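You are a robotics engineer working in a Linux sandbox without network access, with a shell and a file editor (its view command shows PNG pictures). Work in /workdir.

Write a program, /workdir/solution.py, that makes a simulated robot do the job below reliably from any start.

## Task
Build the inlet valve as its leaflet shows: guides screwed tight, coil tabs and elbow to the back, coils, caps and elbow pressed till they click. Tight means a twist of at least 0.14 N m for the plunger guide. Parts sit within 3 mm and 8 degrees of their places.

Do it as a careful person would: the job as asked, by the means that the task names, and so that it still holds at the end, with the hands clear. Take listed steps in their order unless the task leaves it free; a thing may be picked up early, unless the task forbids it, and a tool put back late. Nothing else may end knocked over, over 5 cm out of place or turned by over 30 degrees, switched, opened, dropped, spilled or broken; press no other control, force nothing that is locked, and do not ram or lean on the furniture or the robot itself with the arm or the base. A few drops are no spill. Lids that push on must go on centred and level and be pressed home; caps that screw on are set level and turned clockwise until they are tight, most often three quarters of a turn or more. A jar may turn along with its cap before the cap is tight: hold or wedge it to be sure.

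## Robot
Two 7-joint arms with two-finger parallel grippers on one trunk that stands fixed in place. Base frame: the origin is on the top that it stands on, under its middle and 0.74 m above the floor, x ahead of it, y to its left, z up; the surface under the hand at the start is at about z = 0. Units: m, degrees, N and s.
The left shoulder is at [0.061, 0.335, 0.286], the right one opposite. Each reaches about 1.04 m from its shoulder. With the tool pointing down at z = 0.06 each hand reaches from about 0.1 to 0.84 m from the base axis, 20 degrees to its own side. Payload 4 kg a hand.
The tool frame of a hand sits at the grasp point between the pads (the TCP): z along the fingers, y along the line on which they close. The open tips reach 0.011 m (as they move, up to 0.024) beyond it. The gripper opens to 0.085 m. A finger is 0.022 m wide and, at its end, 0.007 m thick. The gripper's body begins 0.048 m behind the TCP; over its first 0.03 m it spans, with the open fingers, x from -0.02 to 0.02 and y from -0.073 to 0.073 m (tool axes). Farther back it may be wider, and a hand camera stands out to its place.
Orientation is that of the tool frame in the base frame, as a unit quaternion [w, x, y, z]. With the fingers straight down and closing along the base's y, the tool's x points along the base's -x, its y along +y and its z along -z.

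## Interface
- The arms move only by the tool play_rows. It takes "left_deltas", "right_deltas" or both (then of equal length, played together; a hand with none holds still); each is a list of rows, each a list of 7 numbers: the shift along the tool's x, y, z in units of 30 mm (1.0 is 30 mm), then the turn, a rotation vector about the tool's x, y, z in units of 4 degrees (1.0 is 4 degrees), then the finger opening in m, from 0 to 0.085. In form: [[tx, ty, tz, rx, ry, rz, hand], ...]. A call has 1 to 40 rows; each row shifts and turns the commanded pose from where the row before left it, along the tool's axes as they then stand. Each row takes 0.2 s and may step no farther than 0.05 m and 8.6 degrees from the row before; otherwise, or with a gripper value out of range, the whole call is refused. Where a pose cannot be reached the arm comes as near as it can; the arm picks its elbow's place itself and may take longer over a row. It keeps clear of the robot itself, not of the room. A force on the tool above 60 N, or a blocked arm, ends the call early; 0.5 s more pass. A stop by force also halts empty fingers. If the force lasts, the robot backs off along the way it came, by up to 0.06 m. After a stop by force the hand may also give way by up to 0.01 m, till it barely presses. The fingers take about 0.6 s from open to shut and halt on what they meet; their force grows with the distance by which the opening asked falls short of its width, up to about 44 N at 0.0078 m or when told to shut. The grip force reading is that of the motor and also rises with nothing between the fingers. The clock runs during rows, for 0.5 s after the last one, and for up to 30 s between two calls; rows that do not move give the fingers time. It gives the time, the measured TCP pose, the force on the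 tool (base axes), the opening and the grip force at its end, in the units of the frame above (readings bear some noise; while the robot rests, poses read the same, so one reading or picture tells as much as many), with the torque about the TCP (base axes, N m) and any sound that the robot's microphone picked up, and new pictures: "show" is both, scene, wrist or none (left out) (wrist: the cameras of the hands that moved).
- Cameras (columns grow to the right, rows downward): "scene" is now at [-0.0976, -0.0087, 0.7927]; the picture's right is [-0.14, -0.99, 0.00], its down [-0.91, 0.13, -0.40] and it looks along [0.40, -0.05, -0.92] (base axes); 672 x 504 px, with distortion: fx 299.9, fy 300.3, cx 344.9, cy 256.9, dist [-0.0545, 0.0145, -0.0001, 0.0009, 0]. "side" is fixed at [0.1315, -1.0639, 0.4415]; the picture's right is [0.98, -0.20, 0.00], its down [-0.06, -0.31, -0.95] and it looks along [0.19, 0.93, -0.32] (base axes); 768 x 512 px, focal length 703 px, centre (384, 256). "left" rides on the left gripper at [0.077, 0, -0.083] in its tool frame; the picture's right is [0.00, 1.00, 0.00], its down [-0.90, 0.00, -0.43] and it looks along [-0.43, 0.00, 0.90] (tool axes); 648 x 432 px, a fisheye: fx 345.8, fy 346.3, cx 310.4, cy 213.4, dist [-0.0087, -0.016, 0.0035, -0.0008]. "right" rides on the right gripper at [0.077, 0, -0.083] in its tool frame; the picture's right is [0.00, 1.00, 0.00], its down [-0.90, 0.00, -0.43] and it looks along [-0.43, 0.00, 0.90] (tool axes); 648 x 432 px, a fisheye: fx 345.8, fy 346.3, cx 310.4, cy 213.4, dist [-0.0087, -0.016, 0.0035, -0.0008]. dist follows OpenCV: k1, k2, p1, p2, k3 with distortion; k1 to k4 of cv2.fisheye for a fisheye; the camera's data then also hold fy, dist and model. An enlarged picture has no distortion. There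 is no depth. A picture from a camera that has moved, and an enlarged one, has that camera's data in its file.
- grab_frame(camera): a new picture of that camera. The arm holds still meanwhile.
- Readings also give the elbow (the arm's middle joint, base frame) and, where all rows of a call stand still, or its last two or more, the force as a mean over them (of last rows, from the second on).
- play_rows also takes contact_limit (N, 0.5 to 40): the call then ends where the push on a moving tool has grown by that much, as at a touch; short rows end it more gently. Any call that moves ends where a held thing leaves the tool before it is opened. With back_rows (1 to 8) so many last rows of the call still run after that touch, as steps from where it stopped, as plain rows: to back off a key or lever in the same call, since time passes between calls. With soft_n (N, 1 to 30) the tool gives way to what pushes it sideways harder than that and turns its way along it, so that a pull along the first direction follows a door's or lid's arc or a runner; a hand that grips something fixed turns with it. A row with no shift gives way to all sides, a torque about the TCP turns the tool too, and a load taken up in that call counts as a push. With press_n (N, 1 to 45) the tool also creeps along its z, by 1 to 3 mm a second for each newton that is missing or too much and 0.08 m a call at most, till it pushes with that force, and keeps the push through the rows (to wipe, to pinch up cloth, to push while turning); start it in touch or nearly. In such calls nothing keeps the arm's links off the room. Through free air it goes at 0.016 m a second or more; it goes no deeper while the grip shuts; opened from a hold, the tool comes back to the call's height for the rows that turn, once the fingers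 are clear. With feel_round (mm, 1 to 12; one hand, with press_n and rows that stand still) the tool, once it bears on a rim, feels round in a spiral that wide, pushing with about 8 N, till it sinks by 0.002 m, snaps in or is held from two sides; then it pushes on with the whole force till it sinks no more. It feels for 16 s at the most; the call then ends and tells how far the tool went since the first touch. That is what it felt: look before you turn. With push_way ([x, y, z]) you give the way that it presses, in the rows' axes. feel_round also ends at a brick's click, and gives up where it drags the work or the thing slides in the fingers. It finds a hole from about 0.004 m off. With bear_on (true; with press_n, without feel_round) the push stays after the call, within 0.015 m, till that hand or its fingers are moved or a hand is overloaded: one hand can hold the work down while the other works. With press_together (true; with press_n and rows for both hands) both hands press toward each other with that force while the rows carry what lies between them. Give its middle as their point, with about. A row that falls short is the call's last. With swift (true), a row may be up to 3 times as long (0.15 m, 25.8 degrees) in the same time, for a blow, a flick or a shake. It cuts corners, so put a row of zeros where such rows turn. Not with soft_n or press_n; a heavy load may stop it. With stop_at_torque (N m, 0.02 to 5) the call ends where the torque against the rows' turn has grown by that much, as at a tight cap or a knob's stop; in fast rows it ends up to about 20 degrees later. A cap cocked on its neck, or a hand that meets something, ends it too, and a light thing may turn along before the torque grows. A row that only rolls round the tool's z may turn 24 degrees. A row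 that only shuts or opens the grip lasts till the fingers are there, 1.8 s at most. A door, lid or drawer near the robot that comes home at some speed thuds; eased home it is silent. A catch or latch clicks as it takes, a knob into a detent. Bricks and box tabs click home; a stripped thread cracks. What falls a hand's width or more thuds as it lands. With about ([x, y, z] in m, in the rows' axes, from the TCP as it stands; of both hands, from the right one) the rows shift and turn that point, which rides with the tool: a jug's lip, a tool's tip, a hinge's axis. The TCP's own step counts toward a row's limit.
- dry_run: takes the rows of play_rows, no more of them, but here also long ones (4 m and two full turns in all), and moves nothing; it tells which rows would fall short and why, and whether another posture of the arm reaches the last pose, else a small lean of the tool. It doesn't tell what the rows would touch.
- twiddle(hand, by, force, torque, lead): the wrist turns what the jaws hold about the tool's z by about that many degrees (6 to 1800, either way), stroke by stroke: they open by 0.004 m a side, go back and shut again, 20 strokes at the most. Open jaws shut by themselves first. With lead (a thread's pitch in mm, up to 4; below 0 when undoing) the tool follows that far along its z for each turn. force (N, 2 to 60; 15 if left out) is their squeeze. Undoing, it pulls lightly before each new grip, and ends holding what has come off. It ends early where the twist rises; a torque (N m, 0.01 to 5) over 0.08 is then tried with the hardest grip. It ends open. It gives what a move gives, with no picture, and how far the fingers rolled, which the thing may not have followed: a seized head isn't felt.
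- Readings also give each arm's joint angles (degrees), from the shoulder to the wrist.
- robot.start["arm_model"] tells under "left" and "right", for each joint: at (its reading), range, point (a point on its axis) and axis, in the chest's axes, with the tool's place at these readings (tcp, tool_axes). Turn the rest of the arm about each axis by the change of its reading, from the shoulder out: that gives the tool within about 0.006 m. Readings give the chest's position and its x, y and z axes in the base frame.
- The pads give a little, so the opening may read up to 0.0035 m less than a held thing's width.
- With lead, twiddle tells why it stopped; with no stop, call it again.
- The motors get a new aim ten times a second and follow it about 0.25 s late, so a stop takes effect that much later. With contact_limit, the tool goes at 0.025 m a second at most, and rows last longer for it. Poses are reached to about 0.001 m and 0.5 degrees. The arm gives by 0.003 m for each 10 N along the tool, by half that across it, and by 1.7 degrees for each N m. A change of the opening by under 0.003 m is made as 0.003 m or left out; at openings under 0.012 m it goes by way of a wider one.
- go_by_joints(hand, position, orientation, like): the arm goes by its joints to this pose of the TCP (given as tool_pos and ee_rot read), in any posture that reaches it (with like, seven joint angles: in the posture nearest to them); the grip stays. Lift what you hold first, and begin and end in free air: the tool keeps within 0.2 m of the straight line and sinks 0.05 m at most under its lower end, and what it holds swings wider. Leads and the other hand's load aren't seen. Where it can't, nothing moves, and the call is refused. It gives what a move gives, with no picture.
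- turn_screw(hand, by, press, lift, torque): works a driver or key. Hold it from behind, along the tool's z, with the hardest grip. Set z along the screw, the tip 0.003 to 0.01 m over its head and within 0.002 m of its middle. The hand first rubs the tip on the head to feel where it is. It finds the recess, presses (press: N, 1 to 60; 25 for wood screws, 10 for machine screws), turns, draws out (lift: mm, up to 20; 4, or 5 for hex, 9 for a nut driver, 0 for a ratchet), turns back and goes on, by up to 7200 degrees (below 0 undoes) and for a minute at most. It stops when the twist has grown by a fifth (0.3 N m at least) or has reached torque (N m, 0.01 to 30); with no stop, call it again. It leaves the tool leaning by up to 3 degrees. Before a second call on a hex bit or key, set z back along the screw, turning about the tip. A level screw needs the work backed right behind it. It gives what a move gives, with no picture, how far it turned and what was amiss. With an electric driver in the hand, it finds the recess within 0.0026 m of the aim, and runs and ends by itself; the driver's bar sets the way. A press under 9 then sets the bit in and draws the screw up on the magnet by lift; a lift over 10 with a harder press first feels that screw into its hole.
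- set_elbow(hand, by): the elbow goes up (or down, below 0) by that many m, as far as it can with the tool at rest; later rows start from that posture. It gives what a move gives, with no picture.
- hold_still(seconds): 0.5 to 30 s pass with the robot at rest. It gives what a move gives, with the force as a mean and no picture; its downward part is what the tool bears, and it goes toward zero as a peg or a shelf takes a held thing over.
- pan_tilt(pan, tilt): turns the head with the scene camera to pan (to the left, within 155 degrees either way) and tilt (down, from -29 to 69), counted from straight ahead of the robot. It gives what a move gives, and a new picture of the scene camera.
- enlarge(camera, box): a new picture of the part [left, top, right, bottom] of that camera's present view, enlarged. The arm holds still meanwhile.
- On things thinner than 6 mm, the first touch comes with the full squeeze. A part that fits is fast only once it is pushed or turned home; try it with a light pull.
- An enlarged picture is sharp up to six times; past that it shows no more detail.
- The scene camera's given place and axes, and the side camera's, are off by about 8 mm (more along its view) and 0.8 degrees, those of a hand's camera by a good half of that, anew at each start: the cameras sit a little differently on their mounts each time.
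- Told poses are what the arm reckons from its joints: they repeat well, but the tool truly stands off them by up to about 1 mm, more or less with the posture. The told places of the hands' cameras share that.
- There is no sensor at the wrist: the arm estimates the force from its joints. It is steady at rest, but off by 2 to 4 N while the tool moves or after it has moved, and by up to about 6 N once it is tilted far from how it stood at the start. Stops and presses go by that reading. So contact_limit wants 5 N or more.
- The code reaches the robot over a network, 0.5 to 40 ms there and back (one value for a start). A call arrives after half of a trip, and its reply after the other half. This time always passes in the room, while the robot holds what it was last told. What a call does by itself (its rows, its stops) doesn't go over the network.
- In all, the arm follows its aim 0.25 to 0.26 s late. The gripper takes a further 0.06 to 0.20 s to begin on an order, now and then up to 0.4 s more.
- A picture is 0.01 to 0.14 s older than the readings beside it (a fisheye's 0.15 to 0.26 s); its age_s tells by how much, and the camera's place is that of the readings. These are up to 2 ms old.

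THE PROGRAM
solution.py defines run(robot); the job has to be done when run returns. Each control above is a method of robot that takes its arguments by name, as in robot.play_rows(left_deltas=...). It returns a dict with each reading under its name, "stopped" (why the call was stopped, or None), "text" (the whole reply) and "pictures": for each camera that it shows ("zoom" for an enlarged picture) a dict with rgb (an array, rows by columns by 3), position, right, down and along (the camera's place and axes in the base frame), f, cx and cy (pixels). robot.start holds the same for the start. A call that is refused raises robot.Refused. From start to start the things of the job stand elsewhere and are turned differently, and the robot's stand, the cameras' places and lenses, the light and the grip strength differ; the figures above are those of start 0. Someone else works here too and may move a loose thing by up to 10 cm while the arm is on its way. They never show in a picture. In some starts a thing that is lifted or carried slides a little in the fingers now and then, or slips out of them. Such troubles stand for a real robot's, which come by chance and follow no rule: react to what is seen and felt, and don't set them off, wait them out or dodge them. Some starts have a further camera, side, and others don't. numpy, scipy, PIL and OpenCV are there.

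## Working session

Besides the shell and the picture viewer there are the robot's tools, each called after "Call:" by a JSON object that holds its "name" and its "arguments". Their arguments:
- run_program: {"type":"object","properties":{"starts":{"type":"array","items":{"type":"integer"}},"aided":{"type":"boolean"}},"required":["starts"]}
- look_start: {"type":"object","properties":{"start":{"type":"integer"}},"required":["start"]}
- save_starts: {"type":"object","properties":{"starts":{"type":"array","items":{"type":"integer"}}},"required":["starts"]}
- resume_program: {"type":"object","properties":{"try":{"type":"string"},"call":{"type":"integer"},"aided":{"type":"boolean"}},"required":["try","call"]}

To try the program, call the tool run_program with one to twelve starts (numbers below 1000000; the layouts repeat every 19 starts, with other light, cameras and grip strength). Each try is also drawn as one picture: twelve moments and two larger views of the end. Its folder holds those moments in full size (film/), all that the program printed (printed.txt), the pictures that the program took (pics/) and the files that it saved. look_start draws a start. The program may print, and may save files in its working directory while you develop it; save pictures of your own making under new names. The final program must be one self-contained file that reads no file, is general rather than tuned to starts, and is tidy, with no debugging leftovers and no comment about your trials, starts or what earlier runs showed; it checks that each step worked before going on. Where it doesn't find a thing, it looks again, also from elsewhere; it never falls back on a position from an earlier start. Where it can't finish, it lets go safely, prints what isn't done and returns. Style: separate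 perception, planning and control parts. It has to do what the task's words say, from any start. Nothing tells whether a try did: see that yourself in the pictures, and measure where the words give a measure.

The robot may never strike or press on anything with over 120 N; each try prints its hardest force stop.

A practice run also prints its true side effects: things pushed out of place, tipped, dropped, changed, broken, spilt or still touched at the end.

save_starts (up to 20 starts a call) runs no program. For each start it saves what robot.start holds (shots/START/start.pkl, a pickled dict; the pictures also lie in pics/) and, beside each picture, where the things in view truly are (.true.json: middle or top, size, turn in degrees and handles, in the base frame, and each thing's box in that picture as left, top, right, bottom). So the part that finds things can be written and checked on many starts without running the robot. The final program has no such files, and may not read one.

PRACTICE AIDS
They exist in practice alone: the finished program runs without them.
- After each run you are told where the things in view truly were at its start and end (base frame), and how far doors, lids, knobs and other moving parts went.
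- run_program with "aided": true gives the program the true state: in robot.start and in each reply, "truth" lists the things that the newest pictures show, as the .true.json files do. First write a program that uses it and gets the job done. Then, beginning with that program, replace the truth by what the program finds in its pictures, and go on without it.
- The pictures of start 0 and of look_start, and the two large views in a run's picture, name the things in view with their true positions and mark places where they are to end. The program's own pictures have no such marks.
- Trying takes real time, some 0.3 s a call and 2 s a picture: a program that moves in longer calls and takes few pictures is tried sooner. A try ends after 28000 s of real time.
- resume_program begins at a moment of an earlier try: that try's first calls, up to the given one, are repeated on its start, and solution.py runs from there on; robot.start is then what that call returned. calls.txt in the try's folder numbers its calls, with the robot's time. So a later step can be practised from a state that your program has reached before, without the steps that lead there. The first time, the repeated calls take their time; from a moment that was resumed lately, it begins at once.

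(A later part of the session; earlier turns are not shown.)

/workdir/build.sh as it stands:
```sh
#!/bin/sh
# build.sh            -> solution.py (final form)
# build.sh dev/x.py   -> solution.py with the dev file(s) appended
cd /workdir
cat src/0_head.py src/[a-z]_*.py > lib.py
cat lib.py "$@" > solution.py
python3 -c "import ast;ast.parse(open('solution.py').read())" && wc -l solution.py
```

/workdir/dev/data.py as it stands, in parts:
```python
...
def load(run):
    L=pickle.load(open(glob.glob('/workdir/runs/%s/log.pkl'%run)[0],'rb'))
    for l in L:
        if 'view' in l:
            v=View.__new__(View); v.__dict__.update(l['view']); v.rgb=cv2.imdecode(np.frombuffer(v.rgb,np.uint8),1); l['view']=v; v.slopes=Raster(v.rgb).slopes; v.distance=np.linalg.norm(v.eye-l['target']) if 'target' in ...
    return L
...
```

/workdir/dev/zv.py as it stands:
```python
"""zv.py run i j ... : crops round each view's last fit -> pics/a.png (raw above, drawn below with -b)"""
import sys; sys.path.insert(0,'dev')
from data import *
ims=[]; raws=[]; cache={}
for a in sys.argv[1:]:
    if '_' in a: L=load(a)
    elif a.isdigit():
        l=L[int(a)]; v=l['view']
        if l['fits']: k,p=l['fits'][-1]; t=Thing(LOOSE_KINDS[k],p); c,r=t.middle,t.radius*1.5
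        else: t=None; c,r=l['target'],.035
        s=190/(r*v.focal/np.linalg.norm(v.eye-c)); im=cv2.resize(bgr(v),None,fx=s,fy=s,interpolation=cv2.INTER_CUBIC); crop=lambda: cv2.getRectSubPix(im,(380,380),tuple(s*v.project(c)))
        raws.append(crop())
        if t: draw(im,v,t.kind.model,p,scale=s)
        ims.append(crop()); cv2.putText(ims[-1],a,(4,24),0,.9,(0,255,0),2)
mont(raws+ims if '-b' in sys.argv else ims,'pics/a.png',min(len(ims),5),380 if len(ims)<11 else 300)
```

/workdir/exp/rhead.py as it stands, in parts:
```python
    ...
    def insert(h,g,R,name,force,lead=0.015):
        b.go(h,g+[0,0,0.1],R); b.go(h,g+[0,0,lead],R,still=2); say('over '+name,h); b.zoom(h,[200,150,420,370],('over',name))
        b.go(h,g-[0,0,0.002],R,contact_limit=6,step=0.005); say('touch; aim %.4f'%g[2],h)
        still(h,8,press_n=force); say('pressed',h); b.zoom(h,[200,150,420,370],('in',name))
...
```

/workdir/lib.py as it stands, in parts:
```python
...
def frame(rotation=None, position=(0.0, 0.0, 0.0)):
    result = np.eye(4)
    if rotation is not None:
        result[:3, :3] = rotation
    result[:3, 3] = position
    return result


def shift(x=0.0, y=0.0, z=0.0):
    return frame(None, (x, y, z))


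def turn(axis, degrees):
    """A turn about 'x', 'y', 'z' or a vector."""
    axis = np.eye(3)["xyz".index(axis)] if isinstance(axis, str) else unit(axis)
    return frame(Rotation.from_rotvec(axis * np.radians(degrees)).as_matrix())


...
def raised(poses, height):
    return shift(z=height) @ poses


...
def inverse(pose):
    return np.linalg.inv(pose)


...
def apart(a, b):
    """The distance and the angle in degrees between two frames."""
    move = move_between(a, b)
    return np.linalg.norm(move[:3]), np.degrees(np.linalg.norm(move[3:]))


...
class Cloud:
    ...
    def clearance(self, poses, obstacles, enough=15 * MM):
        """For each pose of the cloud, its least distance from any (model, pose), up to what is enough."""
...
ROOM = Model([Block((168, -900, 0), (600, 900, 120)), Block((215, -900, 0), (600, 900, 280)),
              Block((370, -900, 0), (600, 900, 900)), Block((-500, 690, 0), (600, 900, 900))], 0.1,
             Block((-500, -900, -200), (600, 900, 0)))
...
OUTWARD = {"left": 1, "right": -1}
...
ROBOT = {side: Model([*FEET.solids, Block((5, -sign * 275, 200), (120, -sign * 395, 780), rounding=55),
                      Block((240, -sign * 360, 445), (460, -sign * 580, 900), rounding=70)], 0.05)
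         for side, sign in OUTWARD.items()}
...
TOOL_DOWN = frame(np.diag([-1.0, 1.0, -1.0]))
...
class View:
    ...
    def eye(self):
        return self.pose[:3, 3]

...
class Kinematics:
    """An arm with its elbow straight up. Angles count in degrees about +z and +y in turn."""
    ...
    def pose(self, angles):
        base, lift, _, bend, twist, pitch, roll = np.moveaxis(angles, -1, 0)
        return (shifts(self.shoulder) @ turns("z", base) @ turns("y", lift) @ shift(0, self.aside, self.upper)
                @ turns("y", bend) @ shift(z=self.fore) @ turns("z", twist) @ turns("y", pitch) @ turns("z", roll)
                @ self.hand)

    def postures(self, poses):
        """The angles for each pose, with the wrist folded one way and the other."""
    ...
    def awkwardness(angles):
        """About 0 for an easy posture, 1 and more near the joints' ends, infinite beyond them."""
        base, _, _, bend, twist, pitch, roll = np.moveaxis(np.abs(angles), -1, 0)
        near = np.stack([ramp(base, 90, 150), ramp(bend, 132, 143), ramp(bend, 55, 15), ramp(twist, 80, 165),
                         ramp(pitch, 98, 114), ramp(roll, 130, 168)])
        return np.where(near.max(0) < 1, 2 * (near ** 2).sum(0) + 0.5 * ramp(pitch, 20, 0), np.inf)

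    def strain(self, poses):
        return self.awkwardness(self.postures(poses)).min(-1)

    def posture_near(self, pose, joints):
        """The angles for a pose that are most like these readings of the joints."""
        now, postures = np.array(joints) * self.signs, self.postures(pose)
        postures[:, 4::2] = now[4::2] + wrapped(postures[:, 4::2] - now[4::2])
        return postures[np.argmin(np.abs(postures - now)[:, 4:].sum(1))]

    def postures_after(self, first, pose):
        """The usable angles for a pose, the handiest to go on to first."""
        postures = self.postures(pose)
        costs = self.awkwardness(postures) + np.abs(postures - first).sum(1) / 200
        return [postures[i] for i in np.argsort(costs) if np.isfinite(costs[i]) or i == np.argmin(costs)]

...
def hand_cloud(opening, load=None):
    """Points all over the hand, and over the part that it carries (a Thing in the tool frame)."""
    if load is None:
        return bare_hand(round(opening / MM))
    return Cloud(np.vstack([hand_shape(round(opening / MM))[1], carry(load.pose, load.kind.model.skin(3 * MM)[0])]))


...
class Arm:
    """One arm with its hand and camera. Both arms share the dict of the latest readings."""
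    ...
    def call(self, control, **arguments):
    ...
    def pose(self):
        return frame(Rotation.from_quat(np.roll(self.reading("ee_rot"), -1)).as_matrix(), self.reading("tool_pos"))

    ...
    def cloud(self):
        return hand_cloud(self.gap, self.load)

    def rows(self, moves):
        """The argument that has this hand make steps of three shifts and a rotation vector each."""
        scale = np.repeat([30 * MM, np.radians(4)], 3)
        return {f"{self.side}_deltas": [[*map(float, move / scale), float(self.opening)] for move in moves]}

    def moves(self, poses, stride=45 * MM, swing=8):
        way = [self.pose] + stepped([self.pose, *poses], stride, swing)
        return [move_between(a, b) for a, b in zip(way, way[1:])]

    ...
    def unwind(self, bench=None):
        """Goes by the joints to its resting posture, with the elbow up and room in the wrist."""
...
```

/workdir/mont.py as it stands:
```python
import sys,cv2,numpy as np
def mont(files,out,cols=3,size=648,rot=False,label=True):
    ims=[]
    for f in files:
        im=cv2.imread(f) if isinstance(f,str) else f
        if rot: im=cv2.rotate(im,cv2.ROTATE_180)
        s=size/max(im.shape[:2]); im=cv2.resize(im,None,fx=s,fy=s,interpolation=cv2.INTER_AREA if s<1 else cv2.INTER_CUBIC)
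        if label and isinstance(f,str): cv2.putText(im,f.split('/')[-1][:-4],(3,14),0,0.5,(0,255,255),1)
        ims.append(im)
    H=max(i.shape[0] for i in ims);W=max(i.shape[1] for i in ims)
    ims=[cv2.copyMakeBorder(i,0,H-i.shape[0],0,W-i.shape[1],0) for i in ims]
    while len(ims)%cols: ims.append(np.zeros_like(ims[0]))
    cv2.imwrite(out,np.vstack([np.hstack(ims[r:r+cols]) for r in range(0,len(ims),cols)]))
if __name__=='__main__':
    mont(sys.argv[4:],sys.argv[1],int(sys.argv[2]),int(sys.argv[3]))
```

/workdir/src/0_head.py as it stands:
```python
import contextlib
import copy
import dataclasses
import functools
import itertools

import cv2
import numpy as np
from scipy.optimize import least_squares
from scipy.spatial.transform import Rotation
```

```bash
cd /workdir && cat > dev/x_hop.py <<'E'

import time, pickle
np.set_printoptions(precision=1, suppress=True, linewidth=200)
def run(robot):
    readings = dict(robot.start)
    arms = [Arm(robot, side, readings) for side in OUTWARD]
    for arm in arms: arm.unwind()
    out = open('log.txt', 'w'); rng = np.random.default_rng(1); DRY = []
    def hop(arm, angles):
        goal = arm.kinematics.pose(angles); t0, r0, before = readings['t'], time.time(), arm.joints * arm.kinematics.signs
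        try:
            r = arm.call("go_by_joints", hand=arm.side, position=goal[:3, 3].tolist(), orientation=np.roll(Rotation.from_matrix(goal[:3, :3]).as_quat(), 1).tolist(), like=(angles * arm.kinematics.signs).tolist())
            print(arm.side, 'move', np.abs(angles - before).max().round(), 't %.1f real %.1f' % (readings['t'] - t0, time.time() - r0), 'want', angles.round(), 'err', arm.joints * arm.kinematics.signs - angles, 'pose %.1f %.2f' % (apart(arm.pose, goal)[0] * 1e3, apart(arm.pose, goal)[1]), r['stopped'] or '', file=out, flush=True)
            return r
        except Setback as e: print(arm.side, 'REFUSED', e, angles.round(), file=out, flush=True)
    for arm in arms:
        K = arm.kinematics
        for n in range(10):
            while True:
                goal = shift(rng.uniform(.2, .38), rng.uniform(-.15, .3) * OUTWARD[arm.side], .2) @ turn('z', rng.uniform(0, 360)) @ turn('y', rng.uniform(0, 65)) @ turn('z', rng.uniform(0, 360)) @ TOOL_DOWN
                if K.strain(goal) < 1.5 and arm.cloud.clearance(goal[None], [(ROBOT[arm.side], np.eye(4)), (ROOM, shift(.341))])[0] > .012: break
            first = K.posture_near(arm.pose, arm.joints); last = K.postures_after(first, goal)[0]
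            count = 1 + int(np.abs(last - first).max() / 45)
            for s in np.linspace(0, 1, count + 1)[1:]:
                a = first + s * (last - first); p = K.pose(a)
                p = raised(p, max(.2 - p[2, 3], 0)); a = K.posture_near(p, a * K.signs)
                r = hop(arm, a)
        if arm is arms[0]: print(r['text'], file=out)
        arm.unwind()
    for arm in arms:
        K, s = arm.kinematics, OUTWARD[arm.side]
        hop(arm, K.postures(shift(.3, -.1 * s, .2) @ TOOL_DOWN)[0])
        for n in range(260):
            while True:
                goal = shift(rng.uniform(.1, .3), rng.uniform(-.45, .2) * s, rng.uniform(.03, .18)) @ turn('z', rng.uniform(0, 360)) @ turn('y', rng.uniform(0, 50)) @ turn('z', rng.uniform(-180, 180)) @ TOOL_DOWN
                if K.awkwardness(K.posture_near(goal, arm.joints)) < 2 and hand_cloud(.04).clearance(goal[None], [(ROBOT[arm.side], np.eye(4))])[0] > -.01: break
            arm.opening = .04
            r = arm.call('dry_run', **arm.rows(arm.moves([goal], 1.0, 180)))
            DRY.append((arm.side, goal, r.get(arm.side + ' hand would fall short'), r['text'], arm.joints))
        arm.unwind()
    pickle.dump(DRY, open('dry.pkl', 'wb'))
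E
sh build.sh dev/x_hop.py
```

```text
2430 solution.py
```

Call:
{"name": "run_program", "arguments": {"starts": [0], "aided": true}}

```text
start 0: the program ran to its end; ended at 208 s after 592 calls; force stops 0; side effects: none; picture: runs/025_start0/film.png
truly, at the start (base frame, m): valve diaphragm middle [0.273, 0.237, 0.019], turned -95.0 degrees; steel plunger middle [0.16, -0.281, 0.015], turned 48.0 degrees; filter screen middle [0.308, 0.066, 0.021], turned -56.0 degrees; valve diaphragm middle [0.362, -0.375, 0.019], turned 84.0 degrees; steel plunger middle [0.329, 0.266, 0.026], turned -127.0 degrees; filter screen middle [0.308, -0.409, 0.021], turned -177.0 degrees; plunger guide middle [0.119, 0.158, 0.014], turned 165.0 degrees; red coil middle [0.22, -0.393, 0.027], turned 109.0 degrees; red dust cap middle [0.254, 0.081, 0.028], turned 127.0 degrees; plunger guide middle [0.261, -0.227, 0.025], turned -69.0 degrees; blue coil middle [0.328, 0.209, 0.027], turned 95.0 degrees; blue dust cap middle [0.374, -0.148, 0.028], turned -80.0 degrees; outlet elbow middle [0.404, -0.092, 0.02], turned 104.0 degrees; valve leaflet middle [0.62, -0.374, 0.133], turned -89.0 degrees; valve job board middle [0.341, -0.08, 0.017], turned -90.0 degrees; valve body middle [0.271, -0.08, 0.034], turned -90.0 degrees
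truly, at the end (base frame, m): valve diaphragm middle [0.273, 0.237, 0.019], turned -95.0 degrees; steel plunger middle [0.16, -0.281, 0.015], turned 48.0 degrees; filter screen middle [0.308, 0.066, 0.021], turned -56.0 degrees; valve diaphragm middle [0.362, -0.375, 0.019], turned 84.0 degrees; steel plunger middle [0.329, 0.266, 0.026], turned -127.0 degrees; filter screen middle [0.308, -0.409, 0.021], turned -177.0 degrees; plunger guide middle [0.119, 0.158, 0.014], turned 165.0 degrees; red coil middle [0.22, -0.393, 0.027], turned 109.0 degrees; red dust cap middle [0.254, 0.081, 0.028], turned 127.0 degrees; plunger guide middle [0.261, -0.227, 0.025], turned -69.0 degrees; blue coil middle [0.328, 0.209, 0.027], turned 95.0 degrees; blue dust cap middle [0.374, -0.148, 0.028], turned -80.0 degrees; outlet elbow middle [0.404, -0.092, 0.02], turned 104.0 degrees
```

```bash
cd /workdir && cut -c1-170 runs/025_start0/log.txt | sed 's/  */ /g; s/\([0-9]\)\. /\1 /g' | head -75; python3 - <<'E'
import pickle,collections,re
D=pickle.load(open('runs/025_start0/dry.pkl','rb'))
c=collections.Counter(re.sub(r'[0-9.]+','#',str(d[2])) for d in D)
for k,v in c.most_common(12): print(v,k[:260])
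E
```

```text
left move 24.0 t 2.0 real 1.2 want [ 24 19 0 92 -13 95 76.] err [-0.3 -0 0.5 0.3 -0.1 0 0.2] pose 0.9 0.21 
left move 24.0 t 1.9 real 1.1 want [ 22 39 0 109 -26 90 52.] err [ 0.2 0 -0.1 0.1 -0 -0.1 0.1] pose 0.3 0.25 
left move 39.0 t 2.6 real 1.4 want [ 5 32 0 106 -19 86 14.] err [-0.4 0.1 0.6 -0.1 -0.1 0.2 0.2] pose 0.7 0.15 
left move 37.0 t 2.6 real 1.5 want [-13 27 -0 103 -11 81 -23.] err [-0.4 0.1 0.8 -0 -0.4 0.2 0.6] pose 0.4 0.24 
left move 37.0 t 2.6 real 1.2 want [-31 23 -0 101 -4 73 -59.] err [-0.6 0.2 1 -0.1 -0.5 0.1 0.8] pose 0.8 0.39 
left move 37.0 t 2.5 real 1.5 want [-49 22 -0 101 2 61 -95.] err [-1 0.1 1.4 -0.2 -0.4 0.3 0.6] pose 0.4 0.15 
left move 38.0 t 2.6 real 1.4 want [ -66 21 -0 103 10 45 -132.] err [-0 0 0 0 0 -0.1 0.1] pose 0.5 0.21 
left move 39.0 t 2.7 real 1.7 want [-60 19 -0 106 6 45 -93.] err [ 0.7 0.1 -1 -0.4 0.6 0.4 -0.7] pose 0.8 0.22 
left move 40.0 t 2.7 real 1.4 want [-54 17 -0 109 2 45 -54.] err [ 1.5 -0 -1.9 0 0.8 0.1 -0.6] pose 0.7 0.30 
left move 40.0 t 2.6 real 1.8 want [-47 14 -0 112 -2 45 -15.] err [ 0.8 0.1 -0.9 -0.2 0.3 0.3 -0.4] pose 0.5 0.19 
left move 40.0 t 2.7 real 1.4 want [-41 12 -0 115 -7 45 25.] err [ 3.3 0.2 -3.7 -0.1 1 0 -0.8] pose 0.3 0.16 
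left move 40.0 t 2.7 real 1.7 want [-35 10 -0 119 -11 45 64.] err [ 4.5 0.2 -5.1 -0.2 1.3 -0 -1.3] pose 0.3 0.16 
left move 36.0 t 2.6 real 1.4 want [-42 15 -0 111 -2 49 26.] err [ 0.7 0 -0.8 -0 0.4 0.2 -0.2] pose 0.2 0.21 
left move 37.0 t 2.6 real 1.7 want [-50 19 -0 104 7 52 -11.] err [-1.1 -0 1.4 0 -0.7 -0 0.5] pose 0.2 0.24 
left move 38.0 t 2.6 real 1.4 want [-57 24 -0 98 16 56 -48.] err [-0.8 -0.1 0.8 0.1 -0.2 -0.2 0.2] pose 0.3 0.21 
left move 38.0 t 2.6 real 1.6 want [-65 30 -0 92 25 58 -85.] err [-0.6 0.1 0.7 -0.1 -0.5 0.1 0.5] pose 0.5 0.12 
left move 38.0 t 2.6 real 1.3 want [ -72 35 -0 85 35 60 -123.] err [-0.9 -0.2 1.6 0.1 -1.2 -0.7 1.2] pose 0.4 0.32 
left move 30.0 t 2.2 real 1.4 want [-61 23 -0 101 31 55 -92.] err [ 0.2 -0.1 -0.3 0.3 0.3 -0.1 -0.4] pose 0.3 0.26 
left move 31.0 t 2.3 real 1.1 want [-50 12 -0 117 27 50 -61.] err [ 0.8 -0.1 -0.8 0 -0.1 0 0.1] pose 0.7 0.38 
left move 31.0 t 2.2 real 1.1 want [-39 -0 -0 132 23 45 -30.] err [-0.7 -0 0.8 0 -0.1 0.2 0.3] pose 0.6 0.14 
left move 26.0 t 2.1 real 1.3 want [-45 9 -0 120 15 54 -56.] err [ 1.2 0.2 -1.5 -0.2 0.3 0.2 -0.5] pose 0.4 0.13 
left move 25.0 t 2.0 real 0.9 want [-52 17 -0 108 6 62 -82.] err [ 1 0 -1.4 -0.1 0.5 0.1 -0.8] pose 0.4 0.26 
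left move 42.0 t 2.8 real 1.3 want [-35 18 -0 109 -5 69 -41.] err [ 1.2 0 -1.4 0 0.3 -0 -0.5] pose 0.6 0.20 
left move 41.0 t 2.7 real 1.9 want [-18 20 -0 112 -16 73 0.] err [ 1.2 -0 -1.6 -0 0.5 -0.1 -0.7] pose 0.8 0.14 
left move 42.0 t 2.8 real 1.5 want [ -1 23 -0 116 -28 74 42.] err [ 0.1 0 -0.2 -0 0.2 -0.1 -0.3] pose 0.2 0.17 
left move 44.0 t 2.9 real 1.7 want [ 16 28 0 120 -41 75 85.] err [ 1.7 -0.1 -2.2 0 0.6 -0.8 -0.8] pose 0.4 0.11 
left move 35.0 t 2.6 real 1.3 want [-13 31 -0 113 -17 86 49.] err [ 1.9 0.1 -2.6 -0 0.6 -0.4 -1.1] pose 0.5 0.09 
left move 33.0 t 2.4 real 1.5 want [-42 37 -0 107 6 93 15.] err [ 1.1 0.3 -1.6 -0.2 0.4 0.2 -0.7] pose 0.5 0.38 
left move 28.0 t 2.2 real 1.1 want [-47 31 -0 102 0 89 -14.] err [ 0.3 0 -0.5 0.1 0 -0.2 -0.3] pose 0.8 0.04 
left move 29.0 t 2.2 real 1.1 want [-51 27 -0 98 -6 81 -43.] err [-0.7 0.1 0.7 -0 -0.1 0.1 0.2] pose 0.4 0.28 
left move 35.0 t 2.4 real 1.6 want [-47 31 -0 99 -7 87 -77.] err [ 0.1 0.1 0 0.1 -0.2 -0 0 ] pose 0.8 0.32 
left move 34.0 t 2.4 real 1.2 want [ -43 34 -0 99 -8 91 -112.] err [-0.7 0 1.4 0.2 -0.5 0 0.9] pose 0.5 0.27 
left move 35.0 t 2.4 real 1.3 want [ -39 38 -0 100 -8 95 -146.] err [-1.1 -0.1 1.7 0.2 -0.5 -0 1.2] pose 1.0 0.26 
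t: 89.0
left_tool_pos: [0.2037, 0.1536, 0.1995]
left_ee_rot: [-0.45, 0.515, 0.728, -0.049]
left_ft_force: [0.7, 1.8, -2.7]
left_wrist_torque: [0.32, 0.12, 0.22]
left_width: 0.0853
left_grasp_force: 0.1
left_joint angles: [40.4, 38.0, 1.7, 100.2, -8.7, 95.2, -144.4]
left_elbow: [0.261, 0.166, 0.6168]
right_tool_pos: [0.36, -0.4687, 0.4797]
right_ee_rot: [0.037, 0.793, 0.608, 0.02]
right_ft_force: [-0.6, -0.9, -1.0]
right_wrist_torque: [0.17, -0.39, -0.09]
right_width: 0.0853
right_grasp_force: 0.1
right_joint angles: [-32.3, 0.2, -7.3, 74.7, 0.0, 100.1, 100.1]
right_elbow: [0.058, -0.335, 0.7069]
chest position: [-0.0001, 0.0001, 0.2858]
chest axes: [[1.0, 0.0, 0.0], [0.0, 1.0, 0.0], [0.0, 0.0, 1.0]]
head pan, tilt: [-7.9, 66.5]
right move 34.0 t 2.4 real 1.4 want [ -1 7 -0 85 5 82 -66.] err [-0.2 0 0.5 -0 -0.3 -0 0.3] pose 0.6 0.35 
right move 34.0 t 2.5 real 1.5 want [ 23 13 0 95 10 64 -32.] err [-0.9 -0 1.5 0.2 -0.9 -0.2 1 ] pose 0.6 0.36 
right move 33.0 t 2.4 real 1.2 want [ 48 20 0 105 14 47 3.] err [-1.2 0.2 1.8 -0.2 -1.1 -0 1.1] pose 0.5 0.20 
right move 25.0 t 2.1 real 1.0 want [ 46 14 0 113 4 61 29.] err [ 0.9 -0.1 -1 0 0.3 0 -0.1] pose 0.3 0.30 
right move 26.0 t 2.0 real 1.5 want [ 45 11 0 123 -6 70 55.] err [-0.4 -0.1 0.5 0.1 -0.2 -0.3 0.2] pose 0.3 0.31 
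right move 28.0 t 2.1 real 1.1 want [ 51 19 0 106 -3 67 27.] err [-1.2 0.2 1.3 -0.2 -0.3 0.1 0.4] pose 0.5 0.23 
right move 28.0 t 2.1 real 1.1 want [57 28 0 89 -0 62 -0.] err [-0.4 0.3 0.8 -0.4 -0.6 0.4 0.5] pose 1.1 0.29 
right move 33.0 t 2.4 real 1.4 want [60 26 0 95 -5 54 33.] err [-0.6 0.1 0.5 -0.1 0.1 0.1 -0.2] pose 0.5 0.35 
right move 34.0 t 2.4 real 1.3 want [ 63 22 0 101 -10 46 67.] err [ 0.7 -0.1 -0.9 0.1 0.6 -0.3 -0.6] pose 0.3 0.21 
right move 34.0 t 2.4 real 1.3 want [ 66 20 0 107 -14 36 101.] err [ 0.4 0 -0.8 -0.3 0.9 0.3 -0.9] pose 0.2 0.28 
right move 35.0 t 2.5 real 1.7 want [ 69 17 0 114 -19 27 135.] err [ 1.4 0.1 -1.6 -0.1 0.7 0 -0.8] pose 0.5 0.38 
right move 41.0 t 2.7 real 1.4 want [ 59 17 0 110 -7 41 94.] err [-0.6 -0.1 0.9 0.2 -0.8 -0.2 0.9] pose 0.4 0.30 
right move 40.0 t 2.7 real 1.4 want [ 49 17 0 107 4 52 55.] err [-1.4 0 2 0.1 -1 -0.4 1.3] pose 0.3 0.38 
right move 40.0 t 2.7 real 1.6 want [ 39 19 0 106 15 60 16.] err [-0.6 0.1 0.9 -0.1 -0.4 -0 0.4] pose 0.6 0.19 
right move 41.0 t 2.8 real 1.3 want [ 29 23 0 106 27 66 -25.] err [-0.3 -0 0.2 0.1 0.1 -0.1 -0.2] pose 0.5 0.22 
right move 43.0 t 2.8 real 1.4 want [ 19 28 0 108 40 69 -68.] err [-1.7 -0 2.3 0.1 -0.6 -0.9 0.9] pose 0.4 0.21 
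right move 38.0 t 2.7 real 1.8 want [ 13 21 0 114 38 64 -29.] err [ 0.5 0.1 -0.8 0.1 0.5 0.2 -0.6] pose 0.3 0.24 
right move 40.0 t 2.7 real 1.4 want [ 7 14 0 121 36 59 10.] err [ 0.6 0.1 -0.8 0 0.2 0.1 -0.3] pose 0.3 0.12 
right move 40.0 t 2.7 real 1.4 want [ 0 8 0 128 34 54 49.] err [ 1.1 -0.1 -1.1 0.2 0.2 -0.2 -0.2] pose 0.6 0.17 
right move 39.0 t 2.7 real 1.7 want [ -6 1 -0 134 32 48 89.] err [ 5.9 -0.1 -6.1 0.2 0.3 0.1 -0.5] pose 0.4 0.17 
right move 33.0 t 2.3 real 1.1 want [ 30 21 0 101 15 68 74.] err [-0.1 0.1 0.1 -0.1 -0.1 0.2 0.3] pose 0.5 0.26 
right move 36.0 t 2.3 real 1.1 want [66 41 0 69 -2 88 60.] err [-0.1 0.2 0.3 -0.2 -0.3 0.3 0.5] pose 0.2 0.36 
489 None
13 row # (row #: joint #, # at its end (# is at the shoulder); short by # m and # degrees; another posture of the arm reaches the last pose)
10 row # (row #: joint # at its end (# is at the shoulder); short by # m and # degrees; another posture of the arm reaches the last pose)
1 row # (row #: the arm would meet the robot's body; short by # m and # degrees; no clear posture reaches the last pose from here)
1 row # (row #: the arm would meet the robot's body; short by # m and # degrees; another posture of the arm reaches the last pose)
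1 row # (row #: the arm would meet the robot's body; short by # m and # degrees; no clear posture reaches the last pose from here; it does with the tool turned by [-#, -#, -#] degrees about the base axes)
1 row # (row #: the arm would meet the robot's body; short by # m and # degrees; no clear posture reaches the last pose from here; it does with the tool turned by [-#, -#, #] degrees about the base axes)
1 row # (row #: the arm would meet the other arm; short by # m and # degrees; no clear posture reaches the last pose from here)
1 row # (row #: the arm would meet the robot's body; short by # m and # degrees; no clear posture reaches the last pose from here; it does with the tool turned by [-#, #, -#] degrees about the base axes)
1 row # (row #: the arm would meet the robot's body; short by # m and # degrees; no clear posture reaches the last pose from here; it does with the tool turned by [-#, #, #] degrees about the base axes)
1 row # (row #: the arm would meet the robot's body; short by # m and # degrees; no clear posture reaches the last pose from here; it does with the tool turned by [#, #, #] degrees about the base axes)
```

```bash
cd /workdir && cat dev/t_route.py | head -40; python3 - <<'E'
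import sys; sys.path.insert(0,'dev')
from data import *
np.set_printoptions(precision=1,suppress=True)
D=pickle.load(open('runs/025_start0/dry.pkl','rb'))
S=pickle.load(open(glob.glob('shots/*/start.pkl')[0],'rb'))
chest=frame(np.array(S['chest axes']).T,S['chest position'])
print(S['arm_model']['left']['range'], S['arm_model']['left']['point'])
rows=[]
for side,g,res,txt,J in D:
    K=Kinematics(S['arm_model'][side],chest); a=K.posture_near(g,J)
    gap=hand_cloud(.04).clearance(g[None],[(ROBOT[side],np.eye(4))],.08)[0]
    w=(g@inverse(K.hand))[:3,3]
    rows.append((gap*1e3,-a[0]*OUTWARD[side],side,res,g,w,a))
for r in rows:
    if r[3] and 'meet' in r[3]: print('MEET gap %.0f base %.0f'%r[:2],r[2],r[4][:3,3]*1e3,'wrist',r[5]*1e3,r[6],r[3][20:90])
ok=[r for r in rows if not r[3]]
for r in sorted(ok,key=lambda r:r[0])[:10]: print('ok gap %.0f base %.0f'%r[:2],r[2],r[4][:3,3]*1e3,'wrist',r[5]*1e3)
for r in sorted(ok,key=lambda r:-r[1])[:10]: print('ok gap %.0f base %.0f'%r[:2],r[2],r[4][:3,3]*1e3,'wrist',r[5]*1e3)
for r in [r for r in rows if r[3] and 'meet' not in r[3]][:23]: print('J',r[6],r[3][12:75])
E
```

```text
import sys; sys.path.insert(0,'dev')
from data import *
class R: pass
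rb=R(); rb.start=pickle.load(open('shots/0/start.pkl','rb')); rd=dict(rb.start)
arm=Arm(rb,'left',rd); K=arm.kinematics
bench=Bench(shift(.341,0)); bench.valve=Thing(valve_with(tuple(LEAFLET[:7])),shift(.271,0,.011))
rng=np.random.default_rng(0); P=[]
while len(P)<300:
    p=shift(rng.uniform(.1,.47),rng.uniform(-.3,.4),rng.uniform(.06,.12))@turn('z',rng.uniform(0,360))@turn('y',rng.uniform(0,70))@turn('z',rng.choice([0,180]))@TOOL_DOWN
    if K.strain(p)<1.5 and arm.cloud.clearance(p[None],bench.obstacles('left'))[0]>.003: P.append(p)
import lib
t=time.time(); fails=0; bad=0; lens=[]; used=[]
orig=lib.crossings
def cr(*a):
    for i,w in enumerate(orig(*a)): cr.i=i; yield w
lib.crossings=cr
for a,b in zip(P,P[1:]):
    rd['left_tool_pos']=a[:3,3]; rd['left_ee_rot']=np.roll(Rotation.from_matrix(a[:3,:3]).as_quat(),1); q=K.postures(a); rd['left_joint angles']=q[K.awkwardness(q).argmin()]*K.signs
    for n,w in enumerate(routes(arm,bench,b)):
        if np.isfinite(K.strain(np.array(w))).all(): lens.append(len(arm.moves(w))); used.append((n,cr.i)); break
    else: fails+=1
from collections import Counter
print(fails,np.percentile(lens,(50,90,100)),Counter(used).most_common(),(time.time()-t)/300)
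[[-175.0, 175.0], [-126.0, 126.0], [-175.0, 175.0], [2.0, 145.0], [-175.0, 175.0], [-117.0, 117.0], [-175.0, 175.0]] [[0.06, 0.33, -0.1283], [0.0593, 0.3353, 0.0], [0.1178, 0.3498, 0.2017], [0.1741, 0.3527, 0.4045], [0.3382, 0.2355, 0.3513], [0.4231, 0.1785, 0.3237], [0.4234, 0.1784, 0.1563]]
MEET gap -5 base 72 left [ 135.9 -426.   145.3] wrist [ 278.8 -343.4  407.1] [-71.9  69.7  -0.   24.9 -32.   79.8  59.4] m would meet the robot's body; short by 0.055 m and 9.0 degrees; no cl
MEET gap -7 base 121 left [105.7 113.1  79.5] wrist [-89.   87.  318.6] [-121.3   35.1   -0.   137.    44.6   44.6  120.7] m would meet the robot's body; short by 0.072 m and 25.0 degrees; anot
MEET gap -7 base 97 left [ 138.5 -172.9   89.3] wrist [  -7.5 -244.4  352.7] [-96.6  51.8  -0.   76.2  27.7  72.5  29.5] m would meet the robot's body; short by 0.023 m and 6.0 degrees; no cl
MEET gap -7 base 76 left [ 170.3 -265.3   31.5] wrist [ 197.6 -242.8  338.9] [-76.4  54.2  -0.   73.8  -7.8  49.4  93.2] m would meet the robot's body; short by 0.011 m and 1.0 degrees; no cl
MEET gap -7 base 68 left [ 129.1 -386.4  102.1] wrist [ 315.  -318.5  340. ] [-68.4  70.   -0.   36.5 -40.8  78.2 134. ] m would meet the other arm; short by 0.008 m and 1.0 degrees; no clear
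MEET gap -4 base 80 left [ 192.8 -426.4   54. ] wrist [ 177.2 -319.5  344. ] [-79.7  63.   -0.   52.   -1.   44.6 108.7] m would meet the robot's body; short by 0.092 m and 6.0 degrees; no cl
MEET gap -9 base 73 right [154.7 363.5  54.7] wrist [238.8 271.8 338.1] [ 73.4  58.9   0.   62.8  27.2  48.9 -99.3] m would meet the robot's body; short by 0.06 m and 6.0 degrees; no cle
MEET gap -1 base 79 right [152.1 268.9  33.5] wrist [165.5 239.2 341.3] [  79.4   52.8    0.    76.4    4.8   45.9 -140. ] m would meet the robot's body; short by 0.022 m and 3.0 degrees; no cl
ok gap -9 base 79 left [ 255.7 -269.4  166.9] wrist [ 175.2 -277.1  465.7]
ok gap -9 base 108 right [ 187.9 -136.6  135.6] wrist [-23.1 -81.9 355.3]
ok gap -9 base 77 right [124.2 210.9 109.7] wrist [195.7 247.8 408.6]
ok gap -8 base 85 left [ 166.  -134.1   63.5] wrist [ 88.5   2.3 330.3]
ok gap -6 base 59 right [115.8  13.6  48.7] wrist [242.8 -20.4 328.9]
ok gap -6 base 76 right [209.5 335.5 167.5] wrist [227.9 348.5 476.1]
ok gap -6 base 82 right [130.4 -79.8 143.9] wrist [111.8  63.8 417.4]
ok gap -5 base 76 right [211.3 353.1 175. ] wrist [221.9 300.6 479.8]
ok gap -5 base 70 left [ 237.6 -229.7  169.1] wrist [ 289.5 -292.5  467.7]
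ok gap -4 base 84 left [ 224.1 -339.2   90.5] wrist [ 110.1 -201.9  343.4]
ok gap 7 base 122 left [115.2 146.1 149.7] wrist [-85.6 101.3 381. ]
ok gap 10 base 113 right [ 117.8 -128.4   98.6] wrist [-39.5 -96.5 363.2]
ok gap -9 base 108 right [ 187.9 -136.6  135.6] wrist [-23.1 -81.9 355.3]
ok gap 22 base 108 left [ 109.6 -166.7   62.3] wrist [ -91.6 -139.3  295.9]
ok gap 28 base 105 left [ 154.2 -154.    59.7] wrist [ -71.6 -148.   271.3]
ok gap 39 base 99 left [156.2 -74.6 168.3] wrist [ -21.  -192.2  393.1]
ok gap 5 base 99 left [204.6 -59.2 131.5] wrist [ -6.4 -98.6 354.4]
ok gap 8 base 96 left [ 148.7 -128.9  108.3] wrist [   9.3 -110.3  384.1]
ok gap 5 base 96 left [ 126.  -153.1  178.1] wrist [   2.8 -237.1  449.3]
ok gap 14 base 96 right [136.7 216.5 113.5] wrist [  9.4 182.7 393.6]
J [-18.5  25.8  -0.  138.8 -32.7  54.3  -2.3] : joint 6, 7 at its end (1 is at the shoulder); short by 0.031 
J [-59.2  47.5  -0.   90.7 -41.6  44.6 -46.8] : joint 7 at its end (1 is at the shoulder); short by 0.052 m a
J [-75.8  38.8  -0.   91.8 -31.6  29.  -51.6] : joint 7 at its end (1 is at the shoulder); short by 0.065 m a
J [-63.9  50.4  -0.   90.4 -49.2  52.3 -39. ] : joint 7 at its end (1 is at the shoulder); short by 0.069 m a
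J [-61.2  18.   -0.  119.5 144.5 -21.1 133.5] : joint 7 at its end (1 is at the shoulder); short by 0.013 m a
J [-58.2  63.6  -0.   41.4 -41.8  89.7 -61. ] : joint 7 at its end (1 is at the shoulder); short by 0.08 m an
J [-33.5  41.8  -0.  126.6 -50.2  47.   10.5] : joint 6, 7 at its end (1 is at the shoulder); short by 0.068 
J [-62.3  37.9  -0.  107.4 -37.3  47.9 -39.7] : joint 6, 7 at its end (1 is at the shoulder); short by 0.051 
J [-60.7  25.   -0.  105.5 -17.9  61.8 -61.5] : joint 6, 7 at its end (1 is at the shoulder); short by 0.03 m
J [-30.6  35.2  -0.  109.  -39.5  66.6 -44.6] : joint 6, 7 at its end (1 is at the shoulder); short by 0.018 
J [-47.7  26.5  -0.  117.3 -26.3  72.4 -37.2] : joint 6, 7 at its end (1 is at the shoulder); short by 0.035 
J [-41.7  52.3  -0.   82.3 -55.1  67.5 -11.9] : joint 7 at its end (1 is at the shoulder); short by 0.043 m a
J [-50.3  26.7  -0.  133.8 -63.6  31.1   4.9] : joint 6, 7 at its end (1 is at the shoulder); short by 0.039 
J [-16.5  48.3  -0.  116.7 -28.7  61.1 -59.9] : joint 2, 7 at its end (1 is at the shoulder); short by 0.013 
J [65.5 66.   0.  65.6 60.1 53.7 30.2] : joint 7 at its end (1 is at the shoulder); short by 0.103 m a
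J [ 31.5  42.2   0.  104.1  46.   63.9  58.6] : joint 6, 7 at its end (1 is at the shoulder); short by 0.011 
J [56.5 52.4  0.  64.2 41.9 63.8 58.1] : joint 7 at its end (1 is at the shoulder); short by 0.067 m a
J [ 43.   18.9   0.  140.7  56.4  38.2  -1.2] : joint 6, 7 at its end (1 is at the shoulder); short by 0.024 
J [ 36.7  21.6   0.  116.6   4.3  55.2  60.5] : joint 6, 7 at its end (1 is at the shoulder); short by 0.051 
J [ 33.8   9.    0.  131.9   0.5  42.   41.2] : joint 6, 7 at its end (1 is at the shoulder); short by 0.07 m
J [71.7 57.   0.  65.7 36.1 31.4 50.9] : joint 7 at its end (1 is at the shoulder); short by 0.096 m a
J [ 37.1   3.9   0.  133.1   9.7  40.3  42.1] : joint 6, 7 at its end (1 is at the shoulder); short by 0.043 
J [57.1 54.9  0.  91.5 58.2 57.6 17.3] : joint 7 at its end (1 is at the shoulder); short by 0.074 m a
```

```bash
cd /workdir && grep -h "study" runs/024_start62/log.txt | grep plunger | cut -c12-200 | head -24; python3 dev/zv.py 024_start66 17 18 210 211 22 024_start62 48 49 50 51 52 -b
```

```text
 study v[17, 18] plunger@[195.2 163.6  15. ] tilt 90 hd 90 sup 0.36 sh 0.21; plunger@[192.8 229.6  16.3] tilt 84 hd 88 sup 0.27 sh 0.23
 study v[35, 36] diaphragm@[ 192.  -205.3   18.5] tilt 0 hd -0 sup 0.70 sh 0.48; plunger@[ 155.  -208.5   15. ] tilt 0 hd 0 sup 0.53 sh 0.28
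 study v[55, 56] plunger@[310.7 270.7  26. ] tilt 0 hd 0 sup 0.44 sh 0.24
 study v[61, 62] plunger@[197.7 205.4  15. ] tilt 90 hd 94 sup 0.31 sh 0.25; plunger@[310.5 270.7  26. ] tilt 0 hd 0 sup 0.36 sh 0.31
 study v[67, 68] plunger@[199.2 258.4  16. ] tilt 95 hd -88 sup 0.29 sh 0.25
 study v[77, 78] plunger@[310.5 270.6  26. ] tilt 0 hd 0 sup 0.45 sh 0.23
 study v[81, 82] plunger@[196.1 229.3  16.5] tilt 97 hd -94 sup 0.28 sh 0.20
 study v[98, 99] plunger@[193.1 230.3  17.6] tilt 79 hd 86 sup 0.31 sh 0.20
 study v[110, 111] plunger@[194.4 164.   15.1] tilt 89 hd 88 sup 0.32 sh 0.22
 study v[130, 131] plunger@[196.6 189.9  15.9] tilt 94 hd -89 sup 0.33 sh 0.21
 study v[174, 175] plunger@[ 154.2 -207.5   15. ] tilt 0 hd 0 sup 0.30 sh 0.29
 study v[176, 177] plunger@[196.1 191.9  15.1] tilt 91 hd -92 sup 0.38 sh 0.22
 study v[180, 181] guide@[ 137.1 -133.3   13.8] tilt 106 hd -30 sup 0.49 sh 0.37; plunger@[ 155.4 -207.8   15. ] tilt 0 hd -0 sup 0.47 sh 0.28
 study v[187, 188] plunger@[197.8 235.5  15. ] tilt 90 hd 90 sup 0.32 sh 0.22; plunger@[198.3 189.2  15.5] tilt 92 hd -89 sup 0.29 sh 0.21
 study v[234, 235] plunger@[195.9 230.9  16.9] tilt 98 hd -93 sup 0.32 sh 0.24
 study v[236, 237] diaphragm@[194.1 235.7  19.8] tilt 108 hd 180 sup 0.32 sh 0.27; plunger@[196.4 252.8  15.6] tilt 93 hd -89 sup 0.34 sh 0.20
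 study v[273, 274] plunger@[191.8 163.5  15. ] tilt 90 hd 98 sup 0.30 sh 0.20
 study v[323, 324] plunger@[195.3 163.   15. ] tilt 90 hd 90 sup 0.36 sh 0.20
 study v[339, 340] plunger@[191.1 230.2  18.1] tilt 77 hd 90 sup 0.29 sh 0.23
 study v[341, 342] plunger@[193.1 230.9  16.4] tilt 84 hd 86 sup 0.30 sh 0.20
 study v[420, 421] plunger@[196.7 183.1  16. ] tilt 85 hd 90 sup 0.29 sh 0.20
 study v[445, 446] plunger@[196.  163.8  15. ] tilt 90 hd -90 sup 0.28 sh 0.21
 study v[453, 454] plunger@[196.  190.8  15.2] tilt 91 hd -89 sup 0.34 sh 0.21
 study v[505, 506] plunger@[191.2 230.5  18. ] tilt 77 hd 91 sup 0.28 sh 0.22
```

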